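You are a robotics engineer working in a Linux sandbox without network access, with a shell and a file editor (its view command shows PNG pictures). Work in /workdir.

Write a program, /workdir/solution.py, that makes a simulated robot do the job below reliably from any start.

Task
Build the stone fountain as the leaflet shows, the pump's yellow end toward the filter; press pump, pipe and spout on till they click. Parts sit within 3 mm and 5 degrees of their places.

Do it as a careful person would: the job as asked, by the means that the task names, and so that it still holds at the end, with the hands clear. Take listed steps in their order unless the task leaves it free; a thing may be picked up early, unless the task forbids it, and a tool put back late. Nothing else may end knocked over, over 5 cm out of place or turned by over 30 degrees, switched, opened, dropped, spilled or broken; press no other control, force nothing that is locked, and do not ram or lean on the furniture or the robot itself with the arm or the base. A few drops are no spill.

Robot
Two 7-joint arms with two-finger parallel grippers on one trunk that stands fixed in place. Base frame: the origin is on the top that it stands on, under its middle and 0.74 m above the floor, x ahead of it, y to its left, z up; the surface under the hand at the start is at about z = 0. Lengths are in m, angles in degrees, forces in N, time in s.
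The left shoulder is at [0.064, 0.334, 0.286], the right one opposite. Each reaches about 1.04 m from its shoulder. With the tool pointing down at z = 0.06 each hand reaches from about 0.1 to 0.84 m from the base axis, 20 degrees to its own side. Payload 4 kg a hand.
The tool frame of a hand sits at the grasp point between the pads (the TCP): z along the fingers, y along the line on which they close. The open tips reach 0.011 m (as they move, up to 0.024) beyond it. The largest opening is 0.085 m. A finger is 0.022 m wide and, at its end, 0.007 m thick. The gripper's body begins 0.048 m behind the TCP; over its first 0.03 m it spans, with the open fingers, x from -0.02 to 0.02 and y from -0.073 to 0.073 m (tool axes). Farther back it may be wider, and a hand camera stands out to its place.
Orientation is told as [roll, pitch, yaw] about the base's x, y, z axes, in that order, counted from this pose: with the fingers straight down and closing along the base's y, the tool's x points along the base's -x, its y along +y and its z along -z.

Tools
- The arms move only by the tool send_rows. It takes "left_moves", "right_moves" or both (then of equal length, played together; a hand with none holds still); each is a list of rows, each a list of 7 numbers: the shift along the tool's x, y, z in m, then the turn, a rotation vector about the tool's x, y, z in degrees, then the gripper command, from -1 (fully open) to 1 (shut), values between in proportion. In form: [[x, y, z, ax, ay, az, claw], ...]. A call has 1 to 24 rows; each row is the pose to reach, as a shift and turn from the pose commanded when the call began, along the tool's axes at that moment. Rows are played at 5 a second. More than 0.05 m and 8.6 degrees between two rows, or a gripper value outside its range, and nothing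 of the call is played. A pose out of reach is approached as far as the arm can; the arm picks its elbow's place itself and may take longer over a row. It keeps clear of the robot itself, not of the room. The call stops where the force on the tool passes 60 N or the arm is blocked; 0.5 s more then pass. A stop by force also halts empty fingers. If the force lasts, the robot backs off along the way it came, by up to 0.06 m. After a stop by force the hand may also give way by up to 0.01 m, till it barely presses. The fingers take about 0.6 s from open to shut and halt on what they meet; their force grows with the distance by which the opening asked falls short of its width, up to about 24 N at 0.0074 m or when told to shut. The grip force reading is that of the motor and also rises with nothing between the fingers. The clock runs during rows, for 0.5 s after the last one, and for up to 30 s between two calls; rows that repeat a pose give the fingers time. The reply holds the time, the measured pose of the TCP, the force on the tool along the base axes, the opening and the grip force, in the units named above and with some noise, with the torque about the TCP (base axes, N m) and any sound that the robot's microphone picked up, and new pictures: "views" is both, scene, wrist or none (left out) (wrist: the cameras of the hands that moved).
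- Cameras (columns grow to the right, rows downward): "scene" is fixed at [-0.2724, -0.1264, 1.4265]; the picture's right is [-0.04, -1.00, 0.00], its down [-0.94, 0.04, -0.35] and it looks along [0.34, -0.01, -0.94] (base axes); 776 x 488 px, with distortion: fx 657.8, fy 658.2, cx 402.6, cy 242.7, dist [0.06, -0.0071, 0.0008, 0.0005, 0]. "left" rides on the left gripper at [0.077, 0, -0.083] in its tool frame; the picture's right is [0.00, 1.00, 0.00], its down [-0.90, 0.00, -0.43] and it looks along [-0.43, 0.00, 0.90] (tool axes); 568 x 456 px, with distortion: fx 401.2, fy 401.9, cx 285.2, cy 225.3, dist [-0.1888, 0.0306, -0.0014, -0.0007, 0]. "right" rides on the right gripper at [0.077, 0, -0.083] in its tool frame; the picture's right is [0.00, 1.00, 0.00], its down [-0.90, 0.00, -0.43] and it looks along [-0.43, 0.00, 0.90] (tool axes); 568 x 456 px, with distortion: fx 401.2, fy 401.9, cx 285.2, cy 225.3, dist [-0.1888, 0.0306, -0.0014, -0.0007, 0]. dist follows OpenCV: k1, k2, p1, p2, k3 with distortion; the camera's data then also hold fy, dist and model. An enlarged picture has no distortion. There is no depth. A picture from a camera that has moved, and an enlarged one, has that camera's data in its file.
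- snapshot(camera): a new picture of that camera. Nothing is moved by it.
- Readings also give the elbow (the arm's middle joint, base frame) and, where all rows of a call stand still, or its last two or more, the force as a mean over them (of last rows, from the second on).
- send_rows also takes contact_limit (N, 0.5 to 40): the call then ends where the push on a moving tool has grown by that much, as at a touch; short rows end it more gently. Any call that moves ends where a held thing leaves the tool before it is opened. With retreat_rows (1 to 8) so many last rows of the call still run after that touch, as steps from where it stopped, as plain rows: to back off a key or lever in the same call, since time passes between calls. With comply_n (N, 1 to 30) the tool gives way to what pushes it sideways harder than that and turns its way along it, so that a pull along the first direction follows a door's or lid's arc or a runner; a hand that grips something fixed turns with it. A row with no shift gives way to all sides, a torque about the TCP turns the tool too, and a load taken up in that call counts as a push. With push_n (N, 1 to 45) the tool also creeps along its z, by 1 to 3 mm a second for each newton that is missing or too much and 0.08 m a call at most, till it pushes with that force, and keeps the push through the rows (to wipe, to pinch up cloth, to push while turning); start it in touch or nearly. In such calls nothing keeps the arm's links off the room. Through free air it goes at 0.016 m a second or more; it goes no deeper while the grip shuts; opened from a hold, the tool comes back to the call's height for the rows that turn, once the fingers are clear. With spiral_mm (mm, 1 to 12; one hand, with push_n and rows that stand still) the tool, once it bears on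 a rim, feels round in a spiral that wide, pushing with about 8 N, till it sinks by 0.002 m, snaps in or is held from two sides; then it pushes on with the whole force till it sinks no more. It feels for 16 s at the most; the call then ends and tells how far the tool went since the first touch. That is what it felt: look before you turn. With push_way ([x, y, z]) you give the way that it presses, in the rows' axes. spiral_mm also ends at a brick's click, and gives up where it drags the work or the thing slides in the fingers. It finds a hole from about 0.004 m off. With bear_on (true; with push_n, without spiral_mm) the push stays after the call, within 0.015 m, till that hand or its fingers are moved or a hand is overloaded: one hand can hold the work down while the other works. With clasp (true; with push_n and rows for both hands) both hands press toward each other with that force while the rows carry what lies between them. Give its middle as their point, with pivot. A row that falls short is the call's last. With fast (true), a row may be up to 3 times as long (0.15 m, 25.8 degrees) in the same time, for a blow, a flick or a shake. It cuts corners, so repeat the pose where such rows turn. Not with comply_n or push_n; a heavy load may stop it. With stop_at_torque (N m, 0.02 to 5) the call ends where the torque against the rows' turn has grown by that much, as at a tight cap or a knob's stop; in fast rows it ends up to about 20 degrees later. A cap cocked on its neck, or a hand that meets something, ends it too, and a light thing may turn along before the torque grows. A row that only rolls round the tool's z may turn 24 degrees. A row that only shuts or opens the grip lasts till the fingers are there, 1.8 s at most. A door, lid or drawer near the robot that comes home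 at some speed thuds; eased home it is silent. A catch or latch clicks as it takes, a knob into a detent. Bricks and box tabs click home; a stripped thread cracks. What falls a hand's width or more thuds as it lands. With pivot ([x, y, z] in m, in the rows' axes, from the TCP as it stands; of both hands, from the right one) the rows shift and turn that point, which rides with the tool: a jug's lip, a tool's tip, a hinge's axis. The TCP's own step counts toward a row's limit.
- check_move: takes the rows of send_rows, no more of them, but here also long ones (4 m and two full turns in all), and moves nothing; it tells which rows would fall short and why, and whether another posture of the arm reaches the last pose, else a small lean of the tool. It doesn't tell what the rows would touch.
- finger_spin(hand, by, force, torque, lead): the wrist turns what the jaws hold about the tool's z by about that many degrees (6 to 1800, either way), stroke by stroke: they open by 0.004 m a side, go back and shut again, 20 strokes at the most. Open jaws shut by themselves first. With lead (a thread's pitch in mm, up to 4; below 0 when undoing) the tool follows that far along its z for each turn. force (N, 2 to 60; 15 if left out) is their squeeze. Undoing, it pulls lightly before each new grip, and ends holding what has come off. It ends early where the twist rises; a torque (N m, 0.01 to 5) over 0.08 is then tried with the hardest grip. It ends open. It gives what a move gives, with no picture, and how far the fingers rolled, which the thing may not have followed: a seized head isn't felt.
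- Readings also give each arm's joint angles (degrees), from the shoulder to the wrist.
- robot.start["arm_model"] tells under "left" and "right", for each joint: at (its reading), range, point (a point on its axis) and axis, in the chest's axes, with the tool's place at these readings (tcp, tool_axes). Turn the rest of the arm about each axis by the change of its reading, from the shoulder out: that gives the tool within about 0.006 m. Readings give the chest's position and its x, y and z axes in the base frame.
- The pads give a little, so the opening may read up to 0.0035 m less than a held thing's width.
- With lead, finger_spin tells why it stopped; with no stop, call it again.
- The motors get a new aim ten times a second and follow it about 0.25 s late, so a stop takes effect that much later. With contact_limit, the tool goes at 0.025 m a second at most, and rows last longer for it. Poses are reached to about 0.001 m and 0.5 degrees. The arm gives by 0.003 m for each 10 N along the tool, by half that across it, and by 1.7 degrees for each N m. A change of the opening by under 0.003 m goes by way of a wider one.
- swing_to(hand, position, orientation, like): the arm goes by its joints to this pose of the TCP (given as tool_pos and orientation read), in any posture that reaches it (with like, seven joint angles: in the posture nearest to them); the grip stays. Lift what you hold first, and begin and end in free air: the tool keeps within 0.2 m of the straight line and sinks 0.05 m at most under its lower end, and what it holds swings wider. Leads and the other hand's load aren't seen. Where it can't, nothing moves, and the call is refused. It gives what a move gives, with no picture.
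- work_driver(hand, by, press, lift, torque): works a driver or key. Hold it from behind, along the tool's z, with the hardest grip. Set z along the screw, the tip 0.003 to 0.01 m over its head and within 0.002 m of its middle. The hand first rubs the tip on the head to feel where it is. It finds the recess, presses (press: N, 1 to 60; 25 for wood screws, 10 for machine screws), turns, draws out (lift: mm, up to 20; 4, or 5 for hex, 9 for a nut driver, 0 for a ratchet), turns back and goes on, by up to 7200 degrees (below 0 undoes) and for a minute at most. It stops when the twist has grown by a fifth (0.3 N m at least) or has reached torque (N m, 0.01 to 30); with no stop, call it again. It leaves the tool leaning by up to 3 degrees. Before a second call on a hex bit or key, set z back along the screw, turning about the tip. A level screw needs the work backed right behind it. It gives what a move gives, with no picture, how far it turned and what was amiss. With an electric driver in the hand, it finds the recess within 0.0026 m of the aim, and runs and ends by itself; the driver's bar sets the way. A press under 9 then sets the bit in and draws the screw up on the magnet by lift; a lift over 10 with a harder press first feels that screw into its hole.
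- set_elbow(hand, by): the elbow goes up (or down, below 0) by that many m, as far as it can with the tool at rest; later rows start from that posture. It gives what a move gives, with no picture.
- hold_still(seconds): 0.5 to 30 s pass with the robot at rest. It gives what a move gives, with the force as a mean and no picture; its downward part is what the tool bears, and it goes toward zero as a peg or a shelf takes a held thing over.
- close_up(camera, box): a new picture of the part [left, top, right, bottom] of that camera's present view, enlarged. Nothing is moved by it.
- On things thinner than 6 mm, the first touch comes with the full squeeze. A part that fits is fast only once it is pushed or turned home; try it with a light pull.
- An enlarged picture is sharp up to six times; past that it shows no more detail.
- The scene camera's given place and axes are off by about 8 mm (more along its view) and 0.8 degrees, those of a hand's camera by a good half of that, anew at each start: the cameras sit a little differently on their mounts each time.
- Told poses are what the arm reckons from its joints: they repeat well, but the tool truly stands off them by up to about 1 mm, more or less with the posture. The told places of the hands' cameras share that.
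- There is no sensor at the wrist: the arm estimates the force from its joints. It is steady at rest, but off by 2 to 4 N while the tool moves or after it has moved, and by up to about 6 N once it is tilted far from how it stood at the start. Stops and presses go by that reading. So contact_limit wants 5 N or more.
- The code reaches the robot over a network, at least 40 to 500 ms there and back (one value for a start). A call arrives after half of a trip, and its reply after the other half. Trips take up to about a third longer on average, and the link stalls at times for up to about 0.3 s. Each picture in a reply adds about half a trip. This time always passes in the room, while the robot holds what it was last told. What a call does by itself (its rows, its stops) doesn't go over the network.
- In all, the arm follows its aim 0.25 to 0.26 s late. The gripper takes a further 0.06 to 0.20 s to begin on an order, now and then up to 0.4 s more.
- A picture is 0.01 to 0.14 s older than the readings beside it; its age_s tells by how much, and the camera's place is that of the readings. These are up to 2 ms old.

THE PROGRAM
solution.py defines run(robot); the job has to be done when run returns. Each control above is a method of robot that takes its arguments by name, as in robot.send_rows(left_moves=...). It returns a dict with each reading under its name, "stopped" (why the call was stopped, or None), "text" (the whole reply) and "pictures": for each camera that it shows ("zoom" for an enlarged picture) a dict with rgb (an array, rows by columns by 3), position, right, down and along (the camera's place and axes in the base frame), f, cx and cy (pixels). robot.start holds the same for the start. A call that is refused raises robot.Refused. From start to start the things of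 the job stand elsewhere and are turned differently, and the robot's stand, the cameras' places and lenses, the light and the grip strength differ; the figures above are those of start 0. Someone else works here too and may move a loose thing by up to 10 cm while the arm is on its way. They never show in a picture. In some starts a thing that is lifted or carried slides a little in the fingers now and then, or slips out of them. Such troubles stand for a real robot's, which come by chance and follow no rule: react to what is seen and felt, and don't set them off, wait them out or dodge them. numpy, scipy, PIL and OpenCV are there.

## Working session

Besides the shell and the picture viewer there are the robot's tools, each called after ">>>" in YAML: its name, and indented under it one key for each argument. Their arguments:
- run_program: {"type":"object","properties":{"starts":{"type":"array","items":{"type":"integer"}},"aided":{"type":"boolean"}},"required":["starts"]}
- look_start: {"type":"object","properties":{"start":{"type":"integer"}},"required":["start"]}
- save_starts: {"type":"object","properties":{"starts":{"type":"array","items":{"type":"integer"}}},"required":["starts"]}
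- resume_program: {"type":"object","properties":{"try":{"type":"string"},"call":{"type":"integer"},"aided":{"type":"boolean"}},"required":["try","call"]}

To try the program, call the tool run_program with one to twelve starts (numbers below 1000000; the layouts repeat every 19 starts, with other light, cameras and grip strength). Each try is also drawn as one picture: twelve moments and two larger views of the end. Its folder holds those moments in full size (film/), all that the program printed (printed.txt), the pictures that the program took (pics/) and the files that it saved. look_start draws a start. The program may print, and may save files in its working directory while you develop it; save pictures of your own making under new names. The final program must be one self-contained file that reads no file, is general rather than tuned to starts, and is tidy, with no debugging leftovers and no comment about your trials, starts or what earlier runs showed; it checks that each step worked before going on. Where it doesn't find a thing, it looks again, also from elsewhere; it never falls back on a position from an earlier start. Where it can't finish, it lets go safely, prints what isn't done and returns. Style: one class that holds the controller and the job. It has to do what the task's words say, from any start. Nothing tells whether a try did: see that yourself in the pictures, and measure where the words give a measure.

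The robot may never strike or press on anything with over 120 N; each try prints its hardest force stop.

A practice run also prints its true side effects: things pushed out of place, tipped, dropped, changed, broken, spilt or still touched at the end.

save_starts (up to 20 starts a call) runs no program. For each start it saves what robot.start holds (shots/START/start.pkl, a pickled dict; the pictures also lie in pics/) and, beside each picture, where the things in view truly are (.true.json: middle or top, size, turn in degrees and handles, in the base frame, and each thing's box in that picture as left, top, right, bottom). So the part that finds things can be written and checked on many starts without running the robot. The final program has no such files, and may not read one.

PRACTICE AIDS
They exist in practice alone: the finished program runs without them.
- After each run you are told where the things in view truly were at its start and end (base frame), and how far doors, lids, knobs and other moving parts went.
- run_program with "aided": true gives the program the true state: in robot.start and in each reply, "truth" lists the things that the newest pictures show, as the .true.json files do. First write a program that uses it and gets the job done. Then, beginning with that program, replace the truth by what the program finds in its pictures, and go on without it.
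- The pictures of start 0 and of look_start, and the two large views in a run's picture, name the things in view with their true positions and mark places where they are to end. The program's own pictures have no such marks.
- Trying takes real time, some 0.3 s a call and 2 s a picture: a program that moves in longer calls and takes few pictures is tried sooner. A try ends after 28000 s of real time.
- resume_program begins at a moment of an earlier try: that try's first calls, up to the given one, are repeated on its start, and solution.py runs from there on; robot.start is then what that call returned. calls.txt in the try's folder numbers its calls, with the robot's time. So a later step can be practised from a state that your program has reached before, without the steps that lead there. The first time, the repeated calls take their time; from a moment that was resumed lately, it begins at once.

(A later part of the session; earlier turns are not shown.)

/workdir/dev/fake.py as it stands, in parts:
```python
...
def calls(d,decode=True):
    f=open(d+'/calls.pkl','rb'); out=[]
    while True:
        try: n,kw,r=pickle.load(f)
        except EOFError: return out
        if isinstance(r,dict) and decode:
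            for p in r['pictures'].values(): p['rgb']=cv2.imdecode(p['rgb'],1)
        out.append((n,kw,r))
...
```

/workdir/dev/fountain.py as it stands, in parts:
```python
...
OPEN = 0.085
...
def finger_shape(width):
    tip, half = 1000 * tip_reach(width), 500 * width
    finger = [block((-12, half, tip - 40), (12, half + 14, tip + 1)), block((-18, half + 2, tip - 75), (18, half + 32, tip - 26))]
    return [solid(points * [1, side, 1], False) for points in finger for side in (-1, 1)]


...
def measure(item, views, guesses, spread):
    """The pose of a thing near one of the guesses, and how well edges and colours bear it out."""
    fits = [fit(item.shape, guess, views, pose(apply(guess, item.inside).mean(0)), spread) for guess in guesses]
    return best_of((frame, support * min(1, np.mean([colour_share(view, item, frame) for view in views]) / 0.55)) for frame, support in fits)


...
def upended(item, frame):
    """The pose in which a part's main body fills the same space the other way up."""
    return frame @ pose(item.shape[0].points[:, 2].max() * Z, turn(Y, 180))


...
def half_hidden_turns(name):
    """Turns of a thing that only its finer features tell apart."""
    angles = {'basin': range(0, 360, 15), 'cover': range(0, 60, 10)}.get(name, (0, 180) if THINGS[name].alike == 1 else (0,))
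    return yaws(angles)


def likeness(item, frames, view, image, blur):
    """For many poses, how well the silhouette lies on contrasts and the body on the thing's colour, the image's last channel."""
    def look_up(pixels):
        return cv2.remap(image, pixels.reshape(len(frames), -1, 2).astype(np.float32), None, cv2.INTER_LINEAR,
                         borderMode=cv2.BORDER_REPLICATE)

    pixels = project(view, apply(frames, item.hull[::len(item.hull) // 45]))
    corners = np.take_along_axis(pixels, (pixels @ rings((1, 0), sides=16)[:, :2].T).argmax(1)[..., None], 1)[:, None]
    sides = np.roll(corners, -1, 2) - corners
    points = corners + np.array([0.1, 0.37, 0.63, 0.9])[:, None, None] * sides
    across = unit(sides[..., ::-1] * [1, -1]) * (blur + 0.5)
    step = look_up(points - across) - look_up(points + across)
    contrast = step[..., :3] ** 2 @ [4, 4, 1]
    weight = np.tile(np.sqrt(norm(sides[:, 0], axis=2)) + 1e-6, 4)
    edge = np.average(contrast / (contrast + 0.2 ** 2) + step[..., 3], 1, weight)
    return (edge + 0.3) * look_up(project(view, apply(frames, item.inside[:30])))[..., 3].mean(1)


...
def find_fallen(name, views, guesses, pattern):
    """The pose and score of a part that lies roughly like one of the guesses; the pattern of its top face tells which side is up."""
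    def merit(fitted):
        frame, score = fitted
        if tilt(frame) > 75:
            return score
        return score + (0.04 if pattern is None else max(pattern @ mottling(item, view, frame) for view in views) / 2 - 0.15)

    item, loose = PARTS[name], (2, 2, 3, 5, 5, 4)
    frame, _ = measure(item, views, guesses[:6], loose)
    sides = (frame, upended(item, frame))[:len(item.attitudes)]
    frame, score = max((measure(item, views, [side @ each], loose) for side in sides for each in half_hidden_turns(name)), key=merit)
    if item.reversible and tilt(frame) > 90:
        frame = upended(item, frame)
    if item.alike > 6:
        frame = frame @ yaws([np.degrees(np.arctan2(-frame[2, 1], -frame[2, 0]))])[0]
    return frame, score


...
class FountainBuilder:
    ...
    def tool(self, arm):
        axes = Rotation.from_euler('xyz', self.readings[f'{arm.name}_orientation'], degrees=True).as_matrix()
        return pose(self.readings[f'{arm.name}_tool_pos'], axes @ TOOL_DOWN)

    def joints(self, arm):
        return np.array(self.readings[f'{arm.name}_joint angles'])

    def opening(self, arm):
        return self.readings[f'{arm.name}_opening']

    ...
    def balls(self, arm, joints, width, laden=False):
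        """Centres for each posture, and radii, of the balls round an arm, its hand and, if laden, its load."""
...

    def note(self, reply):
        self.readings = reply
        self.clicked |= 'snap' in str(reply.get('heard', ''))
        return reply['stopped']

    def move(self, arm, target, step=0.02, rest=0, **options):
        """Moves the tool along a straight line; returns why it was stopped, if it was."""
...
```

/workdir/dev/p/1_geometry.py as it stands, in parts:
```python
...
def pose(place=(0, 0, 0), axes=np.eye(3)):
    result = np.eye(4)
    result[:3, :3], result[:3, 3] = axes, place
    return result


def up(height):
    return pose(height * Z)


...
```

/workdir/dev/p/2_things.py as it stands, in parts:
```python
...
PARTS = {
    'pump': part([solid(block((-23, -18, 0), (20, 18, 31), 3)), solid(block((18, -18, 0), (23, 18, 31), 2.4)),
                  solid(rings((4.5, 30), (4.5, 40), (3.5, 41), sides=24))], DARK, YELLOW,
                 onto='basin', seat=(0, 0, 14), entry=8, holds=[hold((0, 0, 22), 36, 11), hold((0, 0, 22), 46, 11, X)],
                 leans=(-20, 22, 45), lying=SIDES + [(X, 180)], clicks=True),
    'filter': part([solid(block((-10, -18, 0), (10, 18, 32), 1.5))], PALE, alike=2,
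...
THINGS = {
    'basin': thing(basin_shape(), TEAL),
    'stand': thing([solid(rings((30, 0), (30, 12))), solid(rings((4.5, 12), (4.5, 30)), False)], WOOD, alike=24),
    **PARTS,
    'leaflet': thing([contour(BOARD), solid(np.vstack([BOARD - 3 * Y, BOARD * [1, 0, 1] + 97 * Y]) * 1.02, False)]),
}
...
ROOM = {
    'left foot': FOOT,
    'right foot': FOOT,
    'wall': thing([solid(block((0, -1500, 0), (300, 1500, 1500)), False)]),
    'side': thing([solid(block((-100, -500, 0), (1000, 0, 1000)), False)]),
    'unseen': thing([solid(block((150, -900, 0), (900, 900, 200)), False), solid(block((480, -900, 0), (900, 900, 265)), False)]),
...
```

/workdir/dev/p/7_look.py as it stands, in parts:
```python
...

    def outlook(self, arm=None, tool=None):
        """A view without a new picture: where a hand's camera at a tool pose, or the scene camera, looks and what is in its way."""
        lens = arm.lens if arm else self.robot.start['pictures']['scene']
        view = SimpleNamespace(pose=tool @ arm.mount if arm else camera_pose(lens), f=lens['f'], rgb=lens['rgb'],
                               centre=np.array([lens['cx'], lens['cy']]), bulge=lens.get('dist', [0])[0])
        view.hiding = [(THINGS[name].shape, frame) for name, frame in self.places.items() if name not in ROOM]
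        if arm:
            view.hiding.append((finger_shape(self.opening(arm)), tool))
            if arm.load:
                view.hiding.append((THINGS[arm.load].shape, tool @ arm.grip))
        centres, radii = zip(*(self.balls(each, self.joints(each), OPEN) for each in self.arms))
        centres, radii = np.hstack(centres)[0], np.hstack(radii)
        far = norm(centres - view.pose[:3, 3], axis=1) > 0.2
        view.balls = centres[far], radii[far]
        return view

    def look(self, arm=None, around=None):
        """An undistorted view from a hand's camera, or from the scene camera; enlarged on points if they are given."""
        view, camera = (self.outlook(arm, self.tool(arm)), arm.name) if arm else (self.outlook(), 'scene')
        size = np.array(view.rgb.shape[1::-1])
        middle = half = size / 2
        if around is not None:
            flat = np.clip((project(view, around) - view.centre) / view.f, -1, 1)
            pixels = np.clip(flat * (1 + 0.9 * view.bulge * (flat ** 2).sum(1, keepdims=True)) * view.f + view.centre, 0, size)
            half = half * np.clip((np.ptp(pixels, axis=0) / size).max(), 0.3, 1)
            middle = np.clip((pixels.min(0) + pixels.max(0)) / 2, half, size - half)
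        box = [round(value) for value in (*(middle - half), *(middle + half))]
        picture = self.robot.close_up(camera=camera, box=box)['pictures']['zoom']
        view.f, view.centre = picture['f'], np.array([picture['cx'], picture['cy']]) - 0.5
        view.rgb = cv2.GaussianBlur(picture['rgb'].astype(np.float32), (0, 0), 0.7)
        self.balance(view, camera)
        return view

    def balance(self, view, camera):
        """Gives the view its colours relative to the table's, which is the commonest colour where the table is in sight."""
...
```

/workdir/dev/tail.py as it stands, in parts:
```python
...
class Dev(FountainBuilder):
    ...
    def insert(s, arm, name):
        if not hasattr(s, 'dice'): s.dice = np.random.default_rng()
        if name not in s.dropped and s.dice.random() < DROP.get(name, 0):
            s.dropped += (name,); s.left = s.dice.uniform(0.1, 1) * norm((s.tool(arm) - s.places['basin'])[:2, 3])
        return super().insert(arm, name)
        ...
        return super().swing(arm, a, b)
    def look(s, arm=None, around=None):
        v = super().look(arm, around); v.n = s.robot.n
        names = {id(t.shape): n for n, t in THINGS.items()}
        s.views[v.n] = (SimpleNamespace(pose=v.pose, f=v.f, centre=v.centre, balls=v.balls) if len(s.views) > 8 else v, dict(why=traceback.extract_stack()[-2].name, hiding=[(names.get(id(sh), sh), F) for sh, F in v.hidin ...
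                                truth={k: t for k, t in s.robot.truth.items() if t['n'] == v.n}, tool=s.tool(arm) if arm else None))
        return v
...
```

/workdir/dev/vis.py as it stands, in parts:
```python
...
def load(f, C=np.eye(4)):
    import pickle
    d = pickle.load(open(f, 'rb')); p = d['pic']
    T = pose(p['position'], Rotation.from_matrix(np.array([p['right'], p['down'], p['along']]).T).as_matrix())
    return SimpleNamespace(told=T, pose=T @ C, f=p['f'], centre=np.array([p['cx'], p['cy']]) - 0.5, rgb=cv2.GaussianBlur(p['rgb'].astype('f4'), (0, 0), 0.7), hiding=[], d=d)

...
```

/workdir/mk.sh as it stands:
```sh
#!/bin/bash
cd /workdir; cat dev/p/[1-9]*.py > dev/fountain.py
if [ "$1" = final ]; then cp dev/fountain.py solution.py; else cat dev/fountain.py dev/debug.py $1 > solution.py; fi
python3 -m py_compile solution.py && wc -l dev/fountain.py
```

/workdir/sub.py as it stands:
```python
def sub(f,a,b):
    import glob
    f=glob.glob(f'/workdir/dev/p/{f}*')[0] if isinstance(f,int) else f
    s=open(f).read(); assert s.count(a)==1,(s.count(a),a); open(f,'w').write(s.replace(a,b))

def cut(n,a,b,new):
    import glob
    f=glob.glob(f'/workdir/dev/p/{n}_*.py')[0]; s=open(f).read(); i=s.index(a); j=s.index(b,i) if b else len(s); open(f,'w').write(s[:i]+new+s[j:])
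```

```bash
cd /workdir && cat dev/p/8_job.py
```

```text
    # Planning

    def seats(self, name):
        """All poses that count as a part's place in the fountain."""
        item = PARTS[name]
        return level(self.places[item.onto]) @ item.seat @ like_turns(item)

    def rise(self, name, frame):
        """How far above a pose of a part the hand is clear of what guides the part there."""
        item = PARTS[name]
        offset = apply(inv(self.seats(name)[0]) @ frame, item.middle) - item.middle
        return max(item.entry + 0.035 - offset[2] if norm(offset[:2]) < 0.012 else 0, 0.03)

    def rests(self, name, attitude):
        """Poses of a part in an attitude, just above free spots of the table."""
        item = PARTS[name]
        spots = self.random.uniform((0.16, -0.5, 0.02), (0.5, 0.4, 0.02), (400, 3))
        radius = norm(item.hull - item.middle, axis=1).max() + 0.02
        room = self.free_space(name, spots, radius)
        frames = np.array([pose(spot, turn(Z, self.random.uniform(0, 360)) @ attitude) @ pose(-item.middle)
                           for spot in spots[np.argsort(-room)[:20]].repeat(3, 0)])
        frames[:, 2, 3] += 0.002 - apply(frames, item.hull)[..., 2].min(1)
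        return frames

    def transfers(self, name, frame, targets, leans):
        """Ways to take a part at a pose and bring it to one of the targets, the cheapest first."""
        item, found = PARTS[name], []
        frames = [frame, upended(item, frame)] if item.reversible and tilt(frame) > 45 else [frame]
        for arm, (rank, place), frame in product(self.arms, enumerate(item.holds), frames):
            tools, width = grips(item, place, frame), place.width + PLAY
            ends = targets[:, None] @ inv(frame) @ tools
            costs = awkwardness(ends, leans) + awkwardness(tools, ANY_LEAN) + 3 * rank
            costs += self.random.uniform(0, 0.2 + self.setbacks / 2, len(tools))
            likely = cheapest(costs.min(0, initial=np.inf), 100)
            if not len(likely):
                continue
            pick_costs, tops = self.stances(arm, tools[likely], max(self.rise(name, frame), HOVER), width, name)
            costs = costs[:, likely] + pick_costs
            end, pick = np.unravel_index(cheapest((costs + self.random.uniform(0, 1, costs.shape)).ravel(), 200), costs.shape)
            if len(end):
                end_costs, end_tops = self.stances(arm, ends[end, likely[pick]], self.rise(name, targets[0]), width, name)
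                costs = costs[end, pick] + end_costs + np.abs(end_tops - tops[pick]).max(1) / 100
                found += [SimpleNamespace(cost=costs[k], arm=arm, hold=place, frame=frame, tool=tools[likely[pick[k]]],
                                          joints=tops[pick[k]], target=targets[end[k]]) for k in cheapest(costs, 30)]
        return sorted(found, key=lambda each: each.cost)

    def itinerary(self, name, frame, stops):
        """The first leg of the best way to bring a part to its seat with so many stops on the table, or None."""
        item, plans = PARTS[name], []
        if not stops:
            return next(iter(self.transfers(name, frame, self.seats(name), item.leans)), None)
        attitudes = [each for each in item.attitudes[name == 'pipe':] if tilt(each) < tilt(frame) + 45]
        if 'stone' in name and tilt(frame) > 90:
            attitudes = [turn(Y, 65), turn(Y, -65)] + attitudes
        for attitude in attitudes:
            legs = self.transfers(name, frame, self.rests(name, attitude), ANY_LEAN)
            for leg in sorted({leg.target.tobytes(): leg for leg in legs[::-1]}.values(), key=lambda leg: leg.cost)[:4]:
                # What is put down leaning by less than 70 degrees falls flat.
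                settled = level(leg.target * [[1], [1], [0], [1]]) if tilt(attitude) < 70 else up(-0.002) @ leg.target
                onward = self.itinerary(name, settled, stops - 1)
                if onward:
                    leg.cost += onward.cost
                    plans.append(leg)
                    if onward.cost < 12 * stops:
                        return leg
        return min(plans, key=lambda plan: plan.cost, default=None)

    def plan(self, name):
        """Which hand takes a part and how, and whether it brings it to its seat or first to a better place for a new grip."""
        plans = []
        for stops in range(4):
            plan = self.itinerary(name, self.places[name], stops)
            if plan:
                plan.direct = not stops
                plans.append(plan)
            if len(plans) > 1 or (plans and plans[0].cost < 18 * (stops + 1)):
                break
        return min(plans, key=lambda plan: plan.cost, default=None)

    def slides(self, name):
        """Shifts and twists along which a part can slide, those first after which it is least hemmed in."""
        item, frame = PARTS[name], self.places[name]
        middle, points = pose(apply(frame, item.middle)), apply(up(0.003) @ frame, item.hull[::len(item.hull) // 60])
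        halo = self.random.choice(points, 500) + self.random.uniform((-0.05, -0.05, 0.005), (0.05, 0.05, 0.02), (500, 3))
        changes = self.random.uniform(-1, 1, (120, 6)) * [0.06, 0.06, 0, 0, 0, 0.7]
        paths = np.array([[middle @ nudge(share * change) @ inv(middle) for share in (0, 0.25, 0.5, 0.75, 1)] for change in changes])
        overlap = np.maximum(-self.free_space(name, apply(paths, points)), 0).max(2)
        crowding = (self.free_space(name, apply(paths[:, -1], halo)) < 0).mean(1) + norm(changes[:, :2], axis=1) / 5
        return paths[np.argsort(crowding + 30 * (overlap.max(1) - overlap[:, 0]))[:10], -1]

    # Taking a part

    def slide_free(self, name):
        """Sets the finger tips on a part that leaves no room for a grip, and draws it to where there is more."""
        points, width = apply(self.places[name], PARTS[name].hull), 0.01
        top = pose((*apply(self.places[name], PARTS[name].middle)[:2], points[:, 2].max() + 0.008))
        tools = np.array([top @ pose(axes=turn(Z, yaw) @ TOOL_DOWN @ turn(Y, lean)) @ up(-tip_reach(width))
                          for yaw, lean in product(range(0, 360, 15), (0, 15, -15, 35, -30))])
        for slide in self.slides(name):
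            options = [(arm, *self.stances(arm, np.vstack([tools, slide @ tools]), HOVER, width, name)) for arm in self.arms]
            costs = [each[:len(tools)] + each[len(tools):] + np.abs(lean_of(tools)) / 5 for _, each, _ in options]
            side, choice = np.unravel_index(np.argmin(costs), np.shape(costs))
            if np.isfinite(costs[side][choice]):
                arm, _, tops = options[side]
                self.park(self.other(arm))
                self.travel(arm, tops[choice])
                self.lose(name, slide @ top)
                arm.width = width
                self.move(arm, tools[choice], rest=1, contact_limit=10)
                press = {'push_n': 1500 * PARTS[name].squeeze, 'push_way': (-arm.aim[2, :3]).tolist()}
                self.move(arm, arm.aim, rest=8, **press)
                self.move(arm, slide @ arm.aim, step=0.004, **press)
                return self.recover()
        self.lose(name, top)
        raise RuntimeError(f'no hand gets at the {name}')

    def approach(self, name, plan):
        """Brings a hand down round a part, looking at each stage; raises if the part is not where the plan has it."""
        arm, tool, width = plan.arm, plan.tool, plan.hold.width + PLAY
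        self.places[name] = plan.frame
        self.park(self.other(arm))
        self.travel(arm, plan.joints)
        for height in (0.03, 0, None):
            view = self.look(arm)
            self.survey(view, name, half_hidden_turns(name) if height else yaws([0]))
            if name not in self.places:
                self.lose(name, plan.frame)
                raise RuntimeError(f'the {name} has gone from its place')
            if 'stone' in name and height and name not in self.fallen:
                self.patterns[name] = mottling(PARTS[name], view, self.places[name])
            planned, tool = tool, self.places[name] @ inv(plan.frame) @ plan.tool
            if height is None:
                break
            if apart(planned, tool)[0] > 0.015 or not self.can_reach(arm, tool, width, name, margin=-0.002):
                raise RuntimeError(f'the {name} is not where the hand went')
            arm.width = width
            self.move(arm, above(tool, height), rest=1, contact_limit=10)
        if apart(self.tool(arm), tool)[0] > 0.004:
            raise RuntimeError(f'the fingers are not round the {name}')

    def pick(self, name, plan):
        """Takes a part and lifts it clear; one that slides toward the finger tips is put back for a new grip."""
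        arm = plan.arm
        self.approach(name, plan)
        frame = self.places.pop(name)
        grip = inv(self.tool(arm)) @ frame
        self.set_fingers(arm, plan.hold.width - PARTS[name].squeeze)
        arm.load, arm.grip, arm.hold, self.clicked = name, grip, plan.hold, False
        self.check_load(arm)
        if self.carry(arm, up(self.rise(name, frame)) @ arm.aim):
            raise RuntimeError(f'the {name} does not come up')
        self.measure_load(arm)
        if norm(apply(arm.grip, arm.hold.point) - apply(grip, arm.hold.point)) > max(arm.hold.sink, 0.006):
            self.put_down(arm, frame)
            raise RuntimeError(f'the {name} slid in the fingers')

    def measure_load(self, arm):
        """Sees how the part sits in the fingers now."""
        item, tool = PARTS[arm.load], self.tool(arm)
        guess = tool @ arm.grip
        view = self.look(arm, apply(guess, block(item.hull.min(0) - 0.006, item.hull.max(0) + 0.006)))
        about = pose(apply(guess, arm.hold.point), tool[:3, :3])
        frame, support = fit(item.shape, guess, [view], about, (1, 1, 1, 0.5, 1, 1.5))
        for spread in (4, 1, 4, 1, 6, 3), (7, 2, 7, 3, 15, 5):
            moved, moved_support = fit(item.shape, guess, [view], about, spread)
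            if moved_support > support + 0.04:
                frame, support = moved, moved_support
        if support < 0.35:
            raise RuntimeError(f'the {arm.load} sits askew in the fingers')
        arm.grip = inv(tool) @ frame

    def carry(self, arm, target, **options):
        stopped = self.move(arm, target, step=0.015, rest=1, **options)
        self.check_load(arm)
        return stopped

    # Putting a part in

    def go_over(self, arm, name, grip, width, targets, leans):
        """Travels to above one of these poses for a part; returns which one the arm chose."""
        tools = targets @ inv(grip)
        costs, tops = self.stances(arm, tools, self.rise(name, targets[0]), width + PLAY, name)
        costs = costs + awkwardness(tools, leans)
        if np.isinf(costs.min()):
            raise RuntimeError(f'the {name} cannot be put there as it is held')
        self.travel(arm, tops[costs.argmin()])
        return costs.argmin()

    def sight(self, arm, name, tool):
        """Measures the thing that a part goes onto, from two sides of the tool pose that will put it there."""
        item = PARTS[name]
        base, known = THINGS[item.onto], self.places[item.onto]
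        size = {'basin': 0.03, 'pump': 0.025, 'pipe': 0.009}[item.onto]
        mouth = apply(known @ item.seat, rings((size, item.entry), sides=24))
        views = self.look_from_sides(arm, up(item.entry + 0.025) @ tool, mouth, base.shape)
        about, turning = pose(mouth.mean(0)), 0.01 if base.alike > 2 else 2.5
        frame, support = fit(base.shape, known, views, about, (3, 3, 2, 0.2, 0.2, turning))
        if support < 0.4:
            raise RuntimeError(f'the {item.onto} is not where it was')
        for each in self.built:
            self.places[each] = level(frame @ inv(known) @ about) @ inv(about) @ self.places[each]

    def lower(self, arm, tool):
        """Goes down gently to a tool pose, or till the load bears; returns how far above it the hand is."""
        for _ in range(4):
            height = self.tool(arm)[2, 3]
            if not self.carry(arm, up(-0.002) @ tool, contact_limit=8) or self.tool(arm)[2, 3] > height - 0.001:
                break
            if self.tool(arm)[2, 3] < tool[2, 3] + 0.002:
                break
        return self.tool(arm)[2, 3] - tool[2, 3]

    def slip_on(self, arm, item, seat):
        """Lines the held part up over its seat, lowers it, and presses it on if it is to click; returns whether it is home."""
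        self.carry(arm, up(item.entry + 0.018) @ seat @ inv(arm.grip))
        self.measure_load(arm)
        home, trim = seat @ inv(arm.grip), np.zeros(3)
        for height in (0.011, 0.007, 0.003):
            wanted = up(item.entry + height) @ home
            if self.carry(arm, pose(trim) @ wanted, contact_limit=8):
                return False
            trim += 0.8 * (wanted - self.tool(arm))[:3, 3]
        if item.clicks:
            arm.width = arm.hold.width - 0.008
        height = self.lower(arm, pose(trim * [1, 1, 0]) @ home)
        if height > item.entry - 0.003:
            self.move(arm, arm.aim, rest=2, push_n=8, spiral_mm=3, push_way=(-arm.aim[2, :3]).tolist())
            height = self.lower(arm, up(home[2, 3] - arm.aim[2, 3]) @ arm.aim)
        for force in (12, 20):
            if item.clicks and not self.clicked and height < 0.005:
                self.carry(arm, up(-0.008) @ arm.aim, contact_limit=force)
        return self.clicked if item.clicks else height < max(0.004, item.entry - 0.025)

    def insert(self, arm, name):
        item = PARTS[name]
        choice = self.go_over(arm, name, arm.grip, arm.hold.width, self.seats(name), item.leans)
        for _ in range(3):
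            self.measure_load(arm)
            if name != 'cover':
                self.sight(arm, name, self.seats(name)[choice] @ inv(arm.grip))
            if self.slip_on(arm, item, self.seats(name)[choice]):
                return self.let_go(arm)
            self.carry(arm, up(self.rise(name, self.tool(arm) @ arm.grip)) @ arm.aim)
        raise RuntimeError(f'the {name} does not go home')

    def set_down(self, arm, targets):
        choice = self.go_over(arm, arm.load, arm.grip, arm.hold.width, targets, ANY_LEAN)
        self.measure_load(arm)
        self.carry(arm, up(0.012) @ targets[choice] @ inv(arm.grip))
        self.put_down(arm, up(-0.0015) @ targets[choice])

    def put_down(self, arm, frame):
        self.carry(arm, frame @ inv(arm.grip), contact_limit=8)
        self.let_go(arm)

    def let_go(self, arm):
        """Opens the fingers, draws the hand back, and sees whether the part has stayed as it was put."""
        name, item, frame, arm.load = arm.load, PARTS[arm.load], self.tool(arm) @ arm.grip, None
        self.set_fingers(arm, arm.hold.width + PLAY)
        if 'stone' in name and 30 < tilt(frame) < 150:
            self.move(arm, arm.aim @ up(-0.05), step=0.005)
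        self.move(arm, up(0.04) @ arm.aim, step=0.01)
        arm.width = OPEN
        self.move(arm, up(0.03) @ arm.aim, rest=2)
        view = self.look(arm, apply(frame, block(item.hull.min(0) - 0.01, item.hull.max(0) + 0.01)))
        self.places[name], support = fit(item.shape, frame, [view], pose(apply(frame, item.middle)), (2, 2, 1, 1, 1, 4))
        if support < 0.35:
            self.lose(name, frame)

    def is_home(self, name):
        """Whether a part, as last seen, sits in its place, and has clicked if it should."""
        distance, angle = apart(self.seats(name), self.places[name])
        turned = tilt(self.places[name]) if PARTS[name].alike > 6 else angle.min()
        if PARTS[name].clicks:
            return self.clicked and distance.min() < 0.008 and turned < 8
        return distance.min() < 0.0035 and turned < 4

    # The job

    def recover(self):
        """Gets the hands empty and clear of things after a setback."""
        for arm in self.arms:
            if not arm.load and arm.width < OPEN:
                self.set_fingers(arm, arm.width + PLAY)
            over_basin = apart(self.places['basin'], self.tool(arm) * [[1], [1], [0], [1]])[0] < 0.12
            height = (0.22 if over_basin else 0.05 if arm.load else 0.15) - self.tool(arm)[2, 3]
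            for share in (1, 0.6, 0.3):
                if height > 0.005 and (share < 0.5 or self.can_reach(arm, up(share * height) @ arm.aim, arm.width, 'pipe', -0.003)):
                    self.carry(arm, up(share * height) @ arm.aim)
                    break
            if arm.load:
                self.set_down(arm, np.vstack([self.rests(arm.load, each) for each in PARTS[arm.load].attitudes[arm.load == 'pipe':]]))
            if arm.width < OPEN:
                self.set_fingers(arm, OPEN)

    def advance(self, name):
        """Takes a part one step toward its place."""
        plan = self.plan(name)
        if not plan:
            return self.slide_free(name)
        arm = plan.arm
        if name == 'cover' and plan.direct:
            # The cover hides the pipe from the hand that carries it, so that hand looks first.
            grip = inv(plan.tool) @ plan.frame
            self.park(self.other(arm))
            choice = self.go_over(arm, name, grip, plan.hold.width, self.seats(name), PARTS[name].leans)
            self.sight(arm, name, self.seats(name)[choice] @ inv(grip))
        self.pick(name, plan)
        if plan.direct:
            self.insert(arm, name)
        else:
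            self.set_down(arm, plan.target[None])

    def put_in(self, name):
        """Works at a part, through setbacks, till it is in its place; returns whether it got there."""
        self.setbacks, self.clicked = 0, False
        for arm in self.arms:
            arm.failed = []
        for _ in range(20):
            try:
                if self.setbacks:
                    self.recover()
                self.locate(name)
                if self.is_home(name):
                    self.places[name] = self.seats(name)[0]
                    self.built.append(name)
                    return True
                self.advance(name)
            except (RuntimeError, self.robot.Refused) as setback:
                self.setbacks += 1
                print(f'setback: {setback}')
                for arm in self.arms:
                    if not arm.parked and (arm.load or name in self.places):
                        arm.failed.append(arm.goal)
        return False

    def attempt(self, step, *arguments):
        """Takes a step, up to three times; returns whether it worked."""
        for _ in range(3):
            try:
                step(*arguments)
                return True
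            except (RuntimeError, self.robot.Refused) as setback:
                print(f'setback: {setback}')
        return False

    def build(self):
        if self.attempt(self.get_ready) and not all(self.put_in(name) for name in PARTS):
            self.attempt(self.recover)
        for arm in self.arms:
            self.attempt(self.park, arm)
        missing = [name for name in PARTS if name not in self.built]
        print(f'not put in: {", ".join(missing)}' if missing else 'the fountain is built')


def run(robot):
    FountainBuilder(robot).build()
```

```bash
cd /workdir && cat dev/t_exam.py; cat dev/debug.py; cat show.py; ls runs | tail -30; df -h . | tail -1
```

```text
"""t_exam.py RUN n... : redo find_fallen on the examine triple that ends at view n"""
import sys,glob,re,time; sys.path.insert(0,'/workdir/dev')
from fake import *
d=glob.glob('/workdir/runs/*'+sys.argv[1])[0]; ims=[]
for l in open(d+'/log.txt'):
    m=re.match(r'EXAMINE (\d+) (.*?) \[(.*?)\]',l)
    if m and (m[1] in sys.argv[2:] or not sys.argv[2:]):
        n,name,spot=int(m[1]),m[2],np.array(m[3].split(),float); V,F=views(d,[n-4,n-2,n]); vs=list(V.values())
        if len(vs)<3: continue
        b=FountainBuilder(Fake(int(d.split('start')[1])%19%9)); del b.places['unseen'],b.places['side'],b.places['wall']
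        b.places.update({k:P for k,t in THINGS.items() for s,P in vs[0].hiding if s is t.shape})
        b.park=b.travel=lambda *a:0; b.look_from_sides=lambda *a,**k:vs; b.stances=lambda a,t,*_:(np.zeros(len(t)),np.zeros((len(t),7)))
        t=time.time(); f,s=b.examine(name,spot); T=vs[-1].truth.get(name) or vs[0].truth.get(name)
        print(n,name,round(s,2),f is not None and (apply(f,PARTS[name].middle),int(tilt(f))),T and (T['centre'],T['tilt']),f'{time.time()-t:.0f}s')
        ims+=[draw(v,[] if f is None else [(PARTS[name].shape,f)]) for v in vs]
sheet(ims[:9],cols=3,w=440)


# ---- development wrapper: records every call
import pickle, time, traceback
np.set_printoptions(precision=2, suppress=True, linewidth=200)
NAMES = {'fountain basin': 'basin', 'filter block': 'filter', 'basin cover': 'cover', 'large black stone': 'black stone', 'red stone': 'red stone', 'green stone': 'green stone',
         'small white stone': 'white stone', 'cordless pump': 'pump', 'copper pipe': 'pipe', 'copper spout': 'spout', 'leaflet': 'leaflet', 'peg stand': 'stand'}
class Tap:
    def __init__(s, robot):
        s.r = robot; s.start = robot.start; s.Refused = robot.Refused; s.n = 0; s.truth = {}; s.f = open('calls.pkl', 'wb'); s.keep('start', {}, robot.start); s.t = 0
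    def keep(s, name, kw, r):
        if isinstance(r, dict):
            for t in r.get('truth') or []: s.truth[NAMES.get(t['name'], t['name'])] = dict(t, n=s.n)
            r = dict(r, pictures={k: dict(p, rgb=cv2.imencode('.png', p['rgb'])[1]) for k, p in (r.get('pictures') or {}).items()})
        pickle.dump((name, kw, r), s.f); s.f.flush()
    def __getattr__(s, name):
        def call(**kw):
            s.n += 1
            try: r = getattr(s.r, name)(**kw)
            except s.r.Refused as e:
                print(f'  [{s.n}] {name} REFUSED', e); s.keep(name, kw, str(e)); raise
            s.keep(name, kw, r)
            if 'time' in r and 'left_tool_pos' in r:
                h = kw.get('hand') or ('left' if 'left_moves' in kw else 'right')
                opt = {k: v for k, v in kw.items() if k not in ('hand', 'position', 'orientation', 'like', 'left_moves', 'right_moves')}
                ex = f"dq {np.abs(np.subtract(kw['like'], r[h + '_joint angles'])).max():.0f} q {np.round(r[h + '_joint angles']).astype(int)}" if name == 'swing_to' else ''
                more = {k: v for k, v in r.items() if not k.startswith(('left', 'right', 'chest', 'stopped')) and k not in ('text', 'time', 'pictures', 'truth')}
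                print(f"  [{s.n}] t{r['time']:.0f} {name[:5]} {h[0]} {np.multiply(r[h + '_tool_pos'], 1000)} F{r[h + '_contact_force']} o{r[h + '_opening'] * 1000:.1f}/{r[h + '_finger_force']:.0f}", opt or '', ex, (r['stopped'] or '')[:110], more or '')
            return r
        return call
def short(F): return f"{F[:3, 3] * 1000} {Rotation.from_matrix(F[:3, :3]).as_euler('xyz', degrees=True)}"
"""show.py RUN [view numbers | why-names] : sheet of views with the best fit of each thing."""
import sys,glob; sys.path.insert(0,'/workdir/dev')
from fake import *
V,F=views(glob.glob('/workdir/runs/*'+sys.argv[1])[0],[int(a) if a.isdigit() else a for a in sys.argv[2:]]); A=sys.argv[2:]; ims=[]; L=[]
for n,v in V.items():
    if not [a for a in A if a[0]!='-'] or str(n) in A or v.why in A:
        best={}
        for name,g,ns,ab,sp,r in F:
            if n in ns and name!='pads' and r[1]>best.get(name,(0,0.3))[1]: best[name]=r
        ims.append(draw(v,[] if '-raw' in A else [(THINGS[k].shape,r[0]) for k,r in best.items()],0.75)); L.append(f'{n} {v.why}')
c=min(len(ims),2) if len(ims)<3 else 3 if len(ims)<7 else 4 if len(ims)<13 else 6
sheet(ims,cols=c,w=min(568,1440//c),labels=L)
012_start46
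012_start5
012_start6
013_start4
014_start4
015_start6
016_start6
017_start6
018_start6
019_start1
019_start3
019_start5
020_start1
020_start3
021_start0
021_start2
021_start4
021_start5
021_start6
022_start6
023_start6
024_start6
025_start21
025_start22
025_start23
025_start25
025_start7
025_start8
026_start4
027_start4
/dev/vda        252G  3.6G   78G   5% /
```

```bash
cd /workdir && python3 - <<'E'
import sys; sys.path.insert(0,'/workdir')
from sub import sub, cut
sub(5,'''    sides = (frame, upended(item, frame))[:len(item.attitudes)]
    frame, score = max((measure(item, views, [side @ each], loose) for side in sides for each in half_hidden_turns(name)), key=merit)
''','''    frame, score = max((measure(item, views, [each], loose) for each in look_alikes(name, frame)), key=merit)
''')
sub(5,'''def likeness(item, frames''','''def look_alikes(name, frame):
    """Poses in which a part's main body fills much the same space as in this one."""
    item = PARTS[name]
    if name in ('pump', 'filter'):
        middle = up(item.shape[0].points[:, 2].max() / 2)
        return [frame @ middle @ pose(axes=axes) @ inv(middle) for axes in Rotation.create_group('O').as_matrix()]
    return [side @ each for side in (frame, upended(item, frame))[:len(item.attitudes)] for each in half_hidden_turns(name)]


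def likeness(item, frames''')
E
./mk.sh dev/tail.py; python3 dev/t_exam.py 025_start22 42
```

```text
1558 dev/fountain.py
42 pump 0.88 (array([ 0.38, -0.14,  0.03]), 0) ([0.378, -0.142, 0.035], 0) 5s
```

View /workdir/pics/a.png

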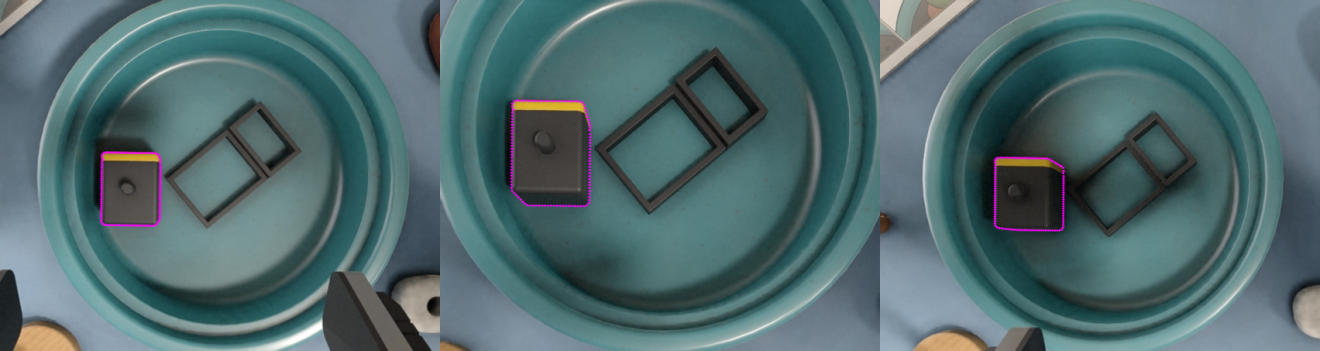

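```bash
cd /workdir && python3 - <<'E'
import sys; sys.path.insert(0,'/workdir')
from sub import sub, cut
sub(6,'''    def note(self, reply):
        self.readings = reply
        self.clicked |= 'snap' in str(reply.get('heard', ''))
        return reply['stopped']
''','''    def note(self, reply):
        """Keeps a reply's readings and whether a click was heard; returns why the call was stopped, if it was."""
        self.readings = {**self.readings, **reply}
        self.clicked |= 'snap' in str(reply.get('heard', ''))
        return reply.get('stopped')
''')
cut(7,'    def outlook(','        size = np.array(view.rgb.shape[1::-1])\n        middle','''    def outlook(self, arm, tool):
        """A view without a new picture: where a hand's camera looks at a tool pose, and what is in its way."""
        lens = arm.lens
        view = SimpleNamespace(pose=tool @ arm.mount, f=lens['f'], rgb=lens['rgb'], centre=np.array([lens['cx'], lens['cy']]))
        view.hiding = [(THINGS[name].shape, frame) for name, frame in self.places.items() if name not in ROOM]
        view.hiding.append((finger_shape(self.opening(arm)), tool))
        if arm.load:
            view.hiding.append((THINGS[arm.load].shape, tool @ arm.grip))
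        centres, radii = zip(*(self.balls(each, self.joints(each), OPEN) for each in self.arms))
        centres, radii = np.hstack(centres)[0], np.hstack(radii)
        far = norm(centres - view.pose[:3, 3], axis=1) > 0.2
        view.balls = centres[far], radii[far]
        return view

    def look(self, arm, around=None):
        """An undistorted view from a hand's camera, enlarged on points if they are given."""
        view = self.outlook(arm, self.tool(arm))
''')
sub(7,"0.9 * view.bulge * (flat ** 2).sum(1, keepdims=True)) * view.f + view.centre, 0, size)","0.9 * arm.lens['dist'][0] * (flat ** 2).sum(1, keepdims=True)) * view.f + view.centre, 0, size)")
sub(7,"""        picture = self.robot.close_up(camera=camera, box=box)['pictures']['zoom']
""","""        self.note(self.robot.close_up(camera=arm.name, box=box))
        picture = self.readings['pictures']['zoom']
""")
sub(7,"self.balance(view, camera)","self.balance(view, arm.name)")
E
sed -n 1,40p dev/p/7_look.py; python3 - <<'E'
import pickle
f=open('/workdir/runs/025_start8/calls.pkl','rb')
k=0
while k<12:
    n,kw,r=pickle.load(f); k+=1
    if n=='close_up': print({a:(b if a not in('pictures','truth') else '..') for a,b in r.items()}); break
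E
grep -n "outlook\|look(" /workdir/dev/fake.py
```

```text
    # Looking

    def outlook(self, arm, tool):
        """A view without a new picture: where a hand's camera looks at a tool pose, and what is in its way."""
        lens = arm.lens
        view = SimpleNamespace(pose=tool @ arm.mount, f=lens['f'], rgb=lens['rgb'], centre=np.array([lens['cx'], lens['cy']]))
        view.hiding = [(THINGS[name].shape, frame) for name, frame in self.places.items() if name not in ROOM]
        view.hiding.append((finger_shape(self.opening(arm)), tool))
        if arm.load:
            view.hiding.append((THINGS[arm.load].shape, tool @ arm.grip))
        centres, radii = zip(*(self.balls(each, self.joints(each), OPEN) for each in self.arms))
        centres, radii = np.hstack(centres)[0], np.hstack(radii)
        far = norm(centres - view.pose[:3, 3], axis=1) > 0.2
        view.balls = centres[far], radii[far]
        return view

    def look(self, arm, around=None):
        """An undistorted view from a hand's camera, enlarged on points if they are given."""
        view = self.outlook(arm, self.tool(arm))
        size = np.array(view.rgb.shape[1::-1])
        middle = half = size / 2
        if around is not None:
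            flat = np.clip((project(view, around) - view.centre) / view.f, -1, 1)
            pixels = np.clip(flat * (1 + 0.9 * arm.lens['dist'][0] * (flat ** 2).sum(1, keepdims=True)) * view.f + view.centre, 0, size)
            half = half * np.clip((np.ptp(pixels, axis=0) / size).max(), 0.3, 1)
            middle = np.clip((pixels.min(0) + pixels.max(0)) / 2, half, size - half)
        box = [round(value) for value in (*(middle - half), *(middle + half))]
        self.note(self.robot.close_up(camera=arm.name, box=box))
        picture = self.readings['pictures']['zoom']
        view.f, view.centre = picture['f'], np.array([picture['cx'], picture['cy']]) - 0.5
        view.rgb = cv2.GaussianBlur(picture['rgb'].astype(np.float32), (0, 0), 0.7)
        self.balance(view, arm.name)
        return view

    def balance(self, view, camera):
        """Gives the view its colours relative to the table's, which is the commonest colour where the table is in sight."""
        logs = np.log(view.rgb + 8)
        tint = np.dstack([logs[..., 0] - logs[..., 1], logs[..., 2] - logs[..., 1], logs[..., 1]])
        pixels = np.array(list(product(range(4, tint.shape[1], 12), range(4, tint.shape[0], 12))))
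        points = ground(view, pixels, 0)
{'stopped': None, 'text': '0.81 times; it has an f, cx and cy of its own', '0.81 times; it has an f, cx and cy of its own': '', 'truth': '..', 'pictures': '..'}
```

```bash
cd /workdir && python3 - <<'E'
import sys; sys.path.insert(0,'/workdir')
from sub import sub, cut
sub(6,"self.readings = {**self.readings, **reply}","self.readings = reply")
sub(6,"return reply.get('stopped')","return reply['stopped']")
sub(7,"""        self.note(self.robot.close_up(camera=arm.name, box=box))
        picture = self.readings['pictures']['zoom']
""","""        picture = self.robot.close_up(camera=arm.name, box=box)['pictures']['zoom']
""")
E
sed -i 's/def look(s, arm=None, around=None)/def look(s, arm, around=None)/' dev/tail.py; ./mk.sh dev/tail.py
```

```text
1557 dev/fountain.py
```

>>> run_program:
  starts: [21,8,22,7]
  aided: true

```text
start 21: the program ran to its end; ended at 1452 s after 663 calls; force stops 0; side effects: none; picture: runs/028_start21/film.png
truly, at the start (base frame, m): fountain basin middle [0.375, 0.03, 0.032], turned -89.0 degrees; filter block middle [0.13, 0.274, 0.016], turned 137.0 degrees; basin cover middle [0.407, 0.386, 0.01], turned -164.0 degrees; large black stone middle [0.384, -0.212, 0.012], turned -18.0 degrees; red stone middle [0.158, -0.023, 0.011], turned -11.0 degrees; green stone middle [0.432, -0.354, 0.01], turned 9.0 degrees; small white stone middle [0.064, -0.204, 0.009], turned -8.0 degrees; cordless pump middle [0.505, 0.215, 0.021], turned -133.0 degrees; copper pipe middle [0.366, 0.196, 0.071], turned 89.0 degrees; copper spout middle [0.474, -0.189, 0.012], turned -3.0 degrees; leaflet middle [0.627, -0.058, 0.133], turned -91.0 degrees; peg stand middle [0.366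, 0.196, 0.015], turned 89.0 degrees
truly, at the end (base frame, m): fountain basin middle [0.375, 0.03, 0.032], turned -89.0 degrees; basin cover middle [0.375, 0.03, 0.062], turned -148.0 degrees; large black stone middle [0.376, 0.03, 0.083], turned -88.0 degrees; red stone middle [0.376, 0.031, 0.105], turned -63.0 degrees; green stone middle [0.375, 0.029, 0.125], turned -108.0 degrees; small white stone middle [0.375, 0.029, 0.144], turned -79.0 degrees; cordless pump middle [0.375, 0.03, 0.035], turned -88.0 degrees; copper pipe middle [0.375, 0.03, 0.105], turned 93.0 degrees; copper spout middle [0.445, -0.299, 0.012], turned 93.0 degrees
built; 8; cpu 370; green stone fell; green stone fell; fingers are not round the white stone; spout has gone from its place; spout fell; fingers are not round the spout; fingers are not round the spout; fingers are not round the spout; fingers are not round the spout; fingers are not round the spout; fingers are not round the spout; fingers are not round the spout

start 8: the program ran to its end; ended at 554 s after 307 calls; force stops 0; side effects: none; picture: runs/028_start8/film.png
truly, at the start (base frame, m): fountain basin middle [0.364, -0.086, 0.032], turned -86.0 degrees; filter block middle [0.193, -0.063, 0.016], turned -56.0 degrees; basin cover middle [0.409, 0.269, 0.01], turned 13.0 degrees; large black stone middle [0.334, -0.528, 0.012], turned -107.0 degrees; red stone middle [0.185, -0.292, 0.011], turned -44.0 degrees; green stone middle [0.302, -0.268, 0.01], turned -127.0 degrees; small white stone middle [0.444, -0.261, 0.009], turned -178.0 degrees; cordless pump middle [0.157, -0.173, 0.021], turned -5.0 degrees; copper pipe middle [0.351, 0.09, 0.071], turned 98.0 degrees; copper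 spout middle [0.292, -0.349, 0.012], turned 65.0 degrees; leaflet middle [0.63, -0.254, 0.133], turned -89.0 degrees; peg stand middle [0.351, 0.09, 0.015], turned 98.0 degrees
truly, at the end (base frame, m): fountain basin middle [0.364, -0.086, 0.032], turned -86.0 degrees; basin cover middle [0.364, -0.085, 0.062], turned 35.0 degrees; large black stone middle [0.364, -0.086, 0.083], turned -85.0 degrees; red stone middle [0.365, -0.085, 0.105], turned -60.0 degrees; green stone middle [0.364, -0.087, 0.125], turned -105.0 degrees; small white stone middle [0.363, -0.086, 0.144], turned -75.0 degrees; copper pipe middle [0.364, -0.086, 0.105], turned 101.0 degrees; copper spout middle [0.364, -0.086, 0.167], turned 54.0 degrees
built; 9; cpu 55; green stone fell; the fountain is built

start 22: the program ran to its end; ended at 470 s after 284 calls; force stops 0; side effects: none; picture: runs/028_start22/film.png
truly, at the start (base frame, m): fountain basin middle [0.347, -0.19, 0.032], turned -90.0 degrees; filter block middle [0.165, -0.124, 0.016], turned 6.0 degrees; basin cover middle [0.262, 0.192, 0.01], turned -108.0 degrees; large black stone middle [0.423, -0.532, 0.012], turned -51.0 degrees; red stone middle [0.295, -0.389, 0.011], turned -4.0 degrees; small white stone middle [0.18, -0.252, 0.009], turned -126.0 degrees; cordless pump middle [0.523, 0.082, 0.021], turned 30.0 degrees; copper pipe middle [0.325, -0.007, 0.071], turned 96.0 degrees; copper spout middle [0.447, -0.033, 0.012], turned 98.0 degrees; leaflet middle [0.621, -0.24, 0.133], turned -90.0 degrees; peg stand middle [0.325, -0.007, 0.015], turned 96.0 degrees
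truly, at the end (base frame, m): fountain basin middle [0.347, -0.19, 0.032], turned -90.0 degrees; basin cover middle [0.347, -0.19, 0.062], turned -150.0 degrees; large black stone middle [0.348, -0.19, 0.083], turned -90.0 degrees; red stone middle [0.347, -0.19, 0.105], turned -65.0 degrees; green stone middle [0.346, -0.19, 0.125], turned -110.0 degrees; small white stone middle [0.348, -0.191, 0.144], turned -80.0 degrees; cordless pump middle [0.347, -0.19, 0.035], turned -90.0 degrees; copper pipe middle [0.347, -0.19, 0.105], turned 98.0 degrees; copper spout middle [0.347, -0.19, 0.167], turned 85.0 degrees
built; 9; cpu 49; the fountain is built

start 7: the program ran to its end; ended at 500 s after 334 calls; force stops 0; side effects: none; picture: runs/028_start7/film.png
truly, at the start (base frame, m): fountain basin middle [0.379, -0.08, 0.032], turned -91.0 degrees; filter block middle [0.138, 0.206, 0.016], turned 77.0 degrees; basin cover middle [0.496, 0.278, 0.01], turned -18.0 degrees; large black stone middle [0.368, -0.335, 0.012], turned -115.0 degrees; red stone middle [0.176, -0.272, 0.011], turned -45.0 degrees; green stone middle [0.203, -0.437, 0.01], turned -111.0 degrees; small white stone middle [0.466, -0.252, 0.009], turned 162.0 degrees; cordless pump middle [0.217, 0.049, 0.021], turned -142.0 degrees; copper pipe middle [0.299, 0.109, 0.071], turned 95.0 degrees; copper spout middle [0.452, -0.354, 0.012], turned 147.0 degrees; peg stand middle [0.299, 0.109, 0.015], turned 95.0 degrees; leaflet middle [0.615, -0.141, 0.133], turned -92.0 degrees
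truly, at the end (base frame, m): fountain basin middle [0.379, -0.08, 0.032], turned -91.0 degrees; basin cover middle [0.38, -0.08, 0.062], turned -33.0 degrees; large black stone middle [0.38, -0.08, 0.083], turned -91.0 degrees; red stone middle [0.38, -0.079, 0.105], turned -65.0 degrees; green stone middle [0.38, -0.081, 0.125], turned -111.0 degrees; small white stone middle [0.379, -0.081, 0.144], turned -81.0 degrees; copper pipe middle [0.379, -0.08, 0.105], turned 88.0 degrees; copper spout middle [0.379, -0.08, 0.167], turned 163.0 degrees
built; 9; cpu 66; filter fell; cover is not where the hand went; cover fell; the fountain is built
```

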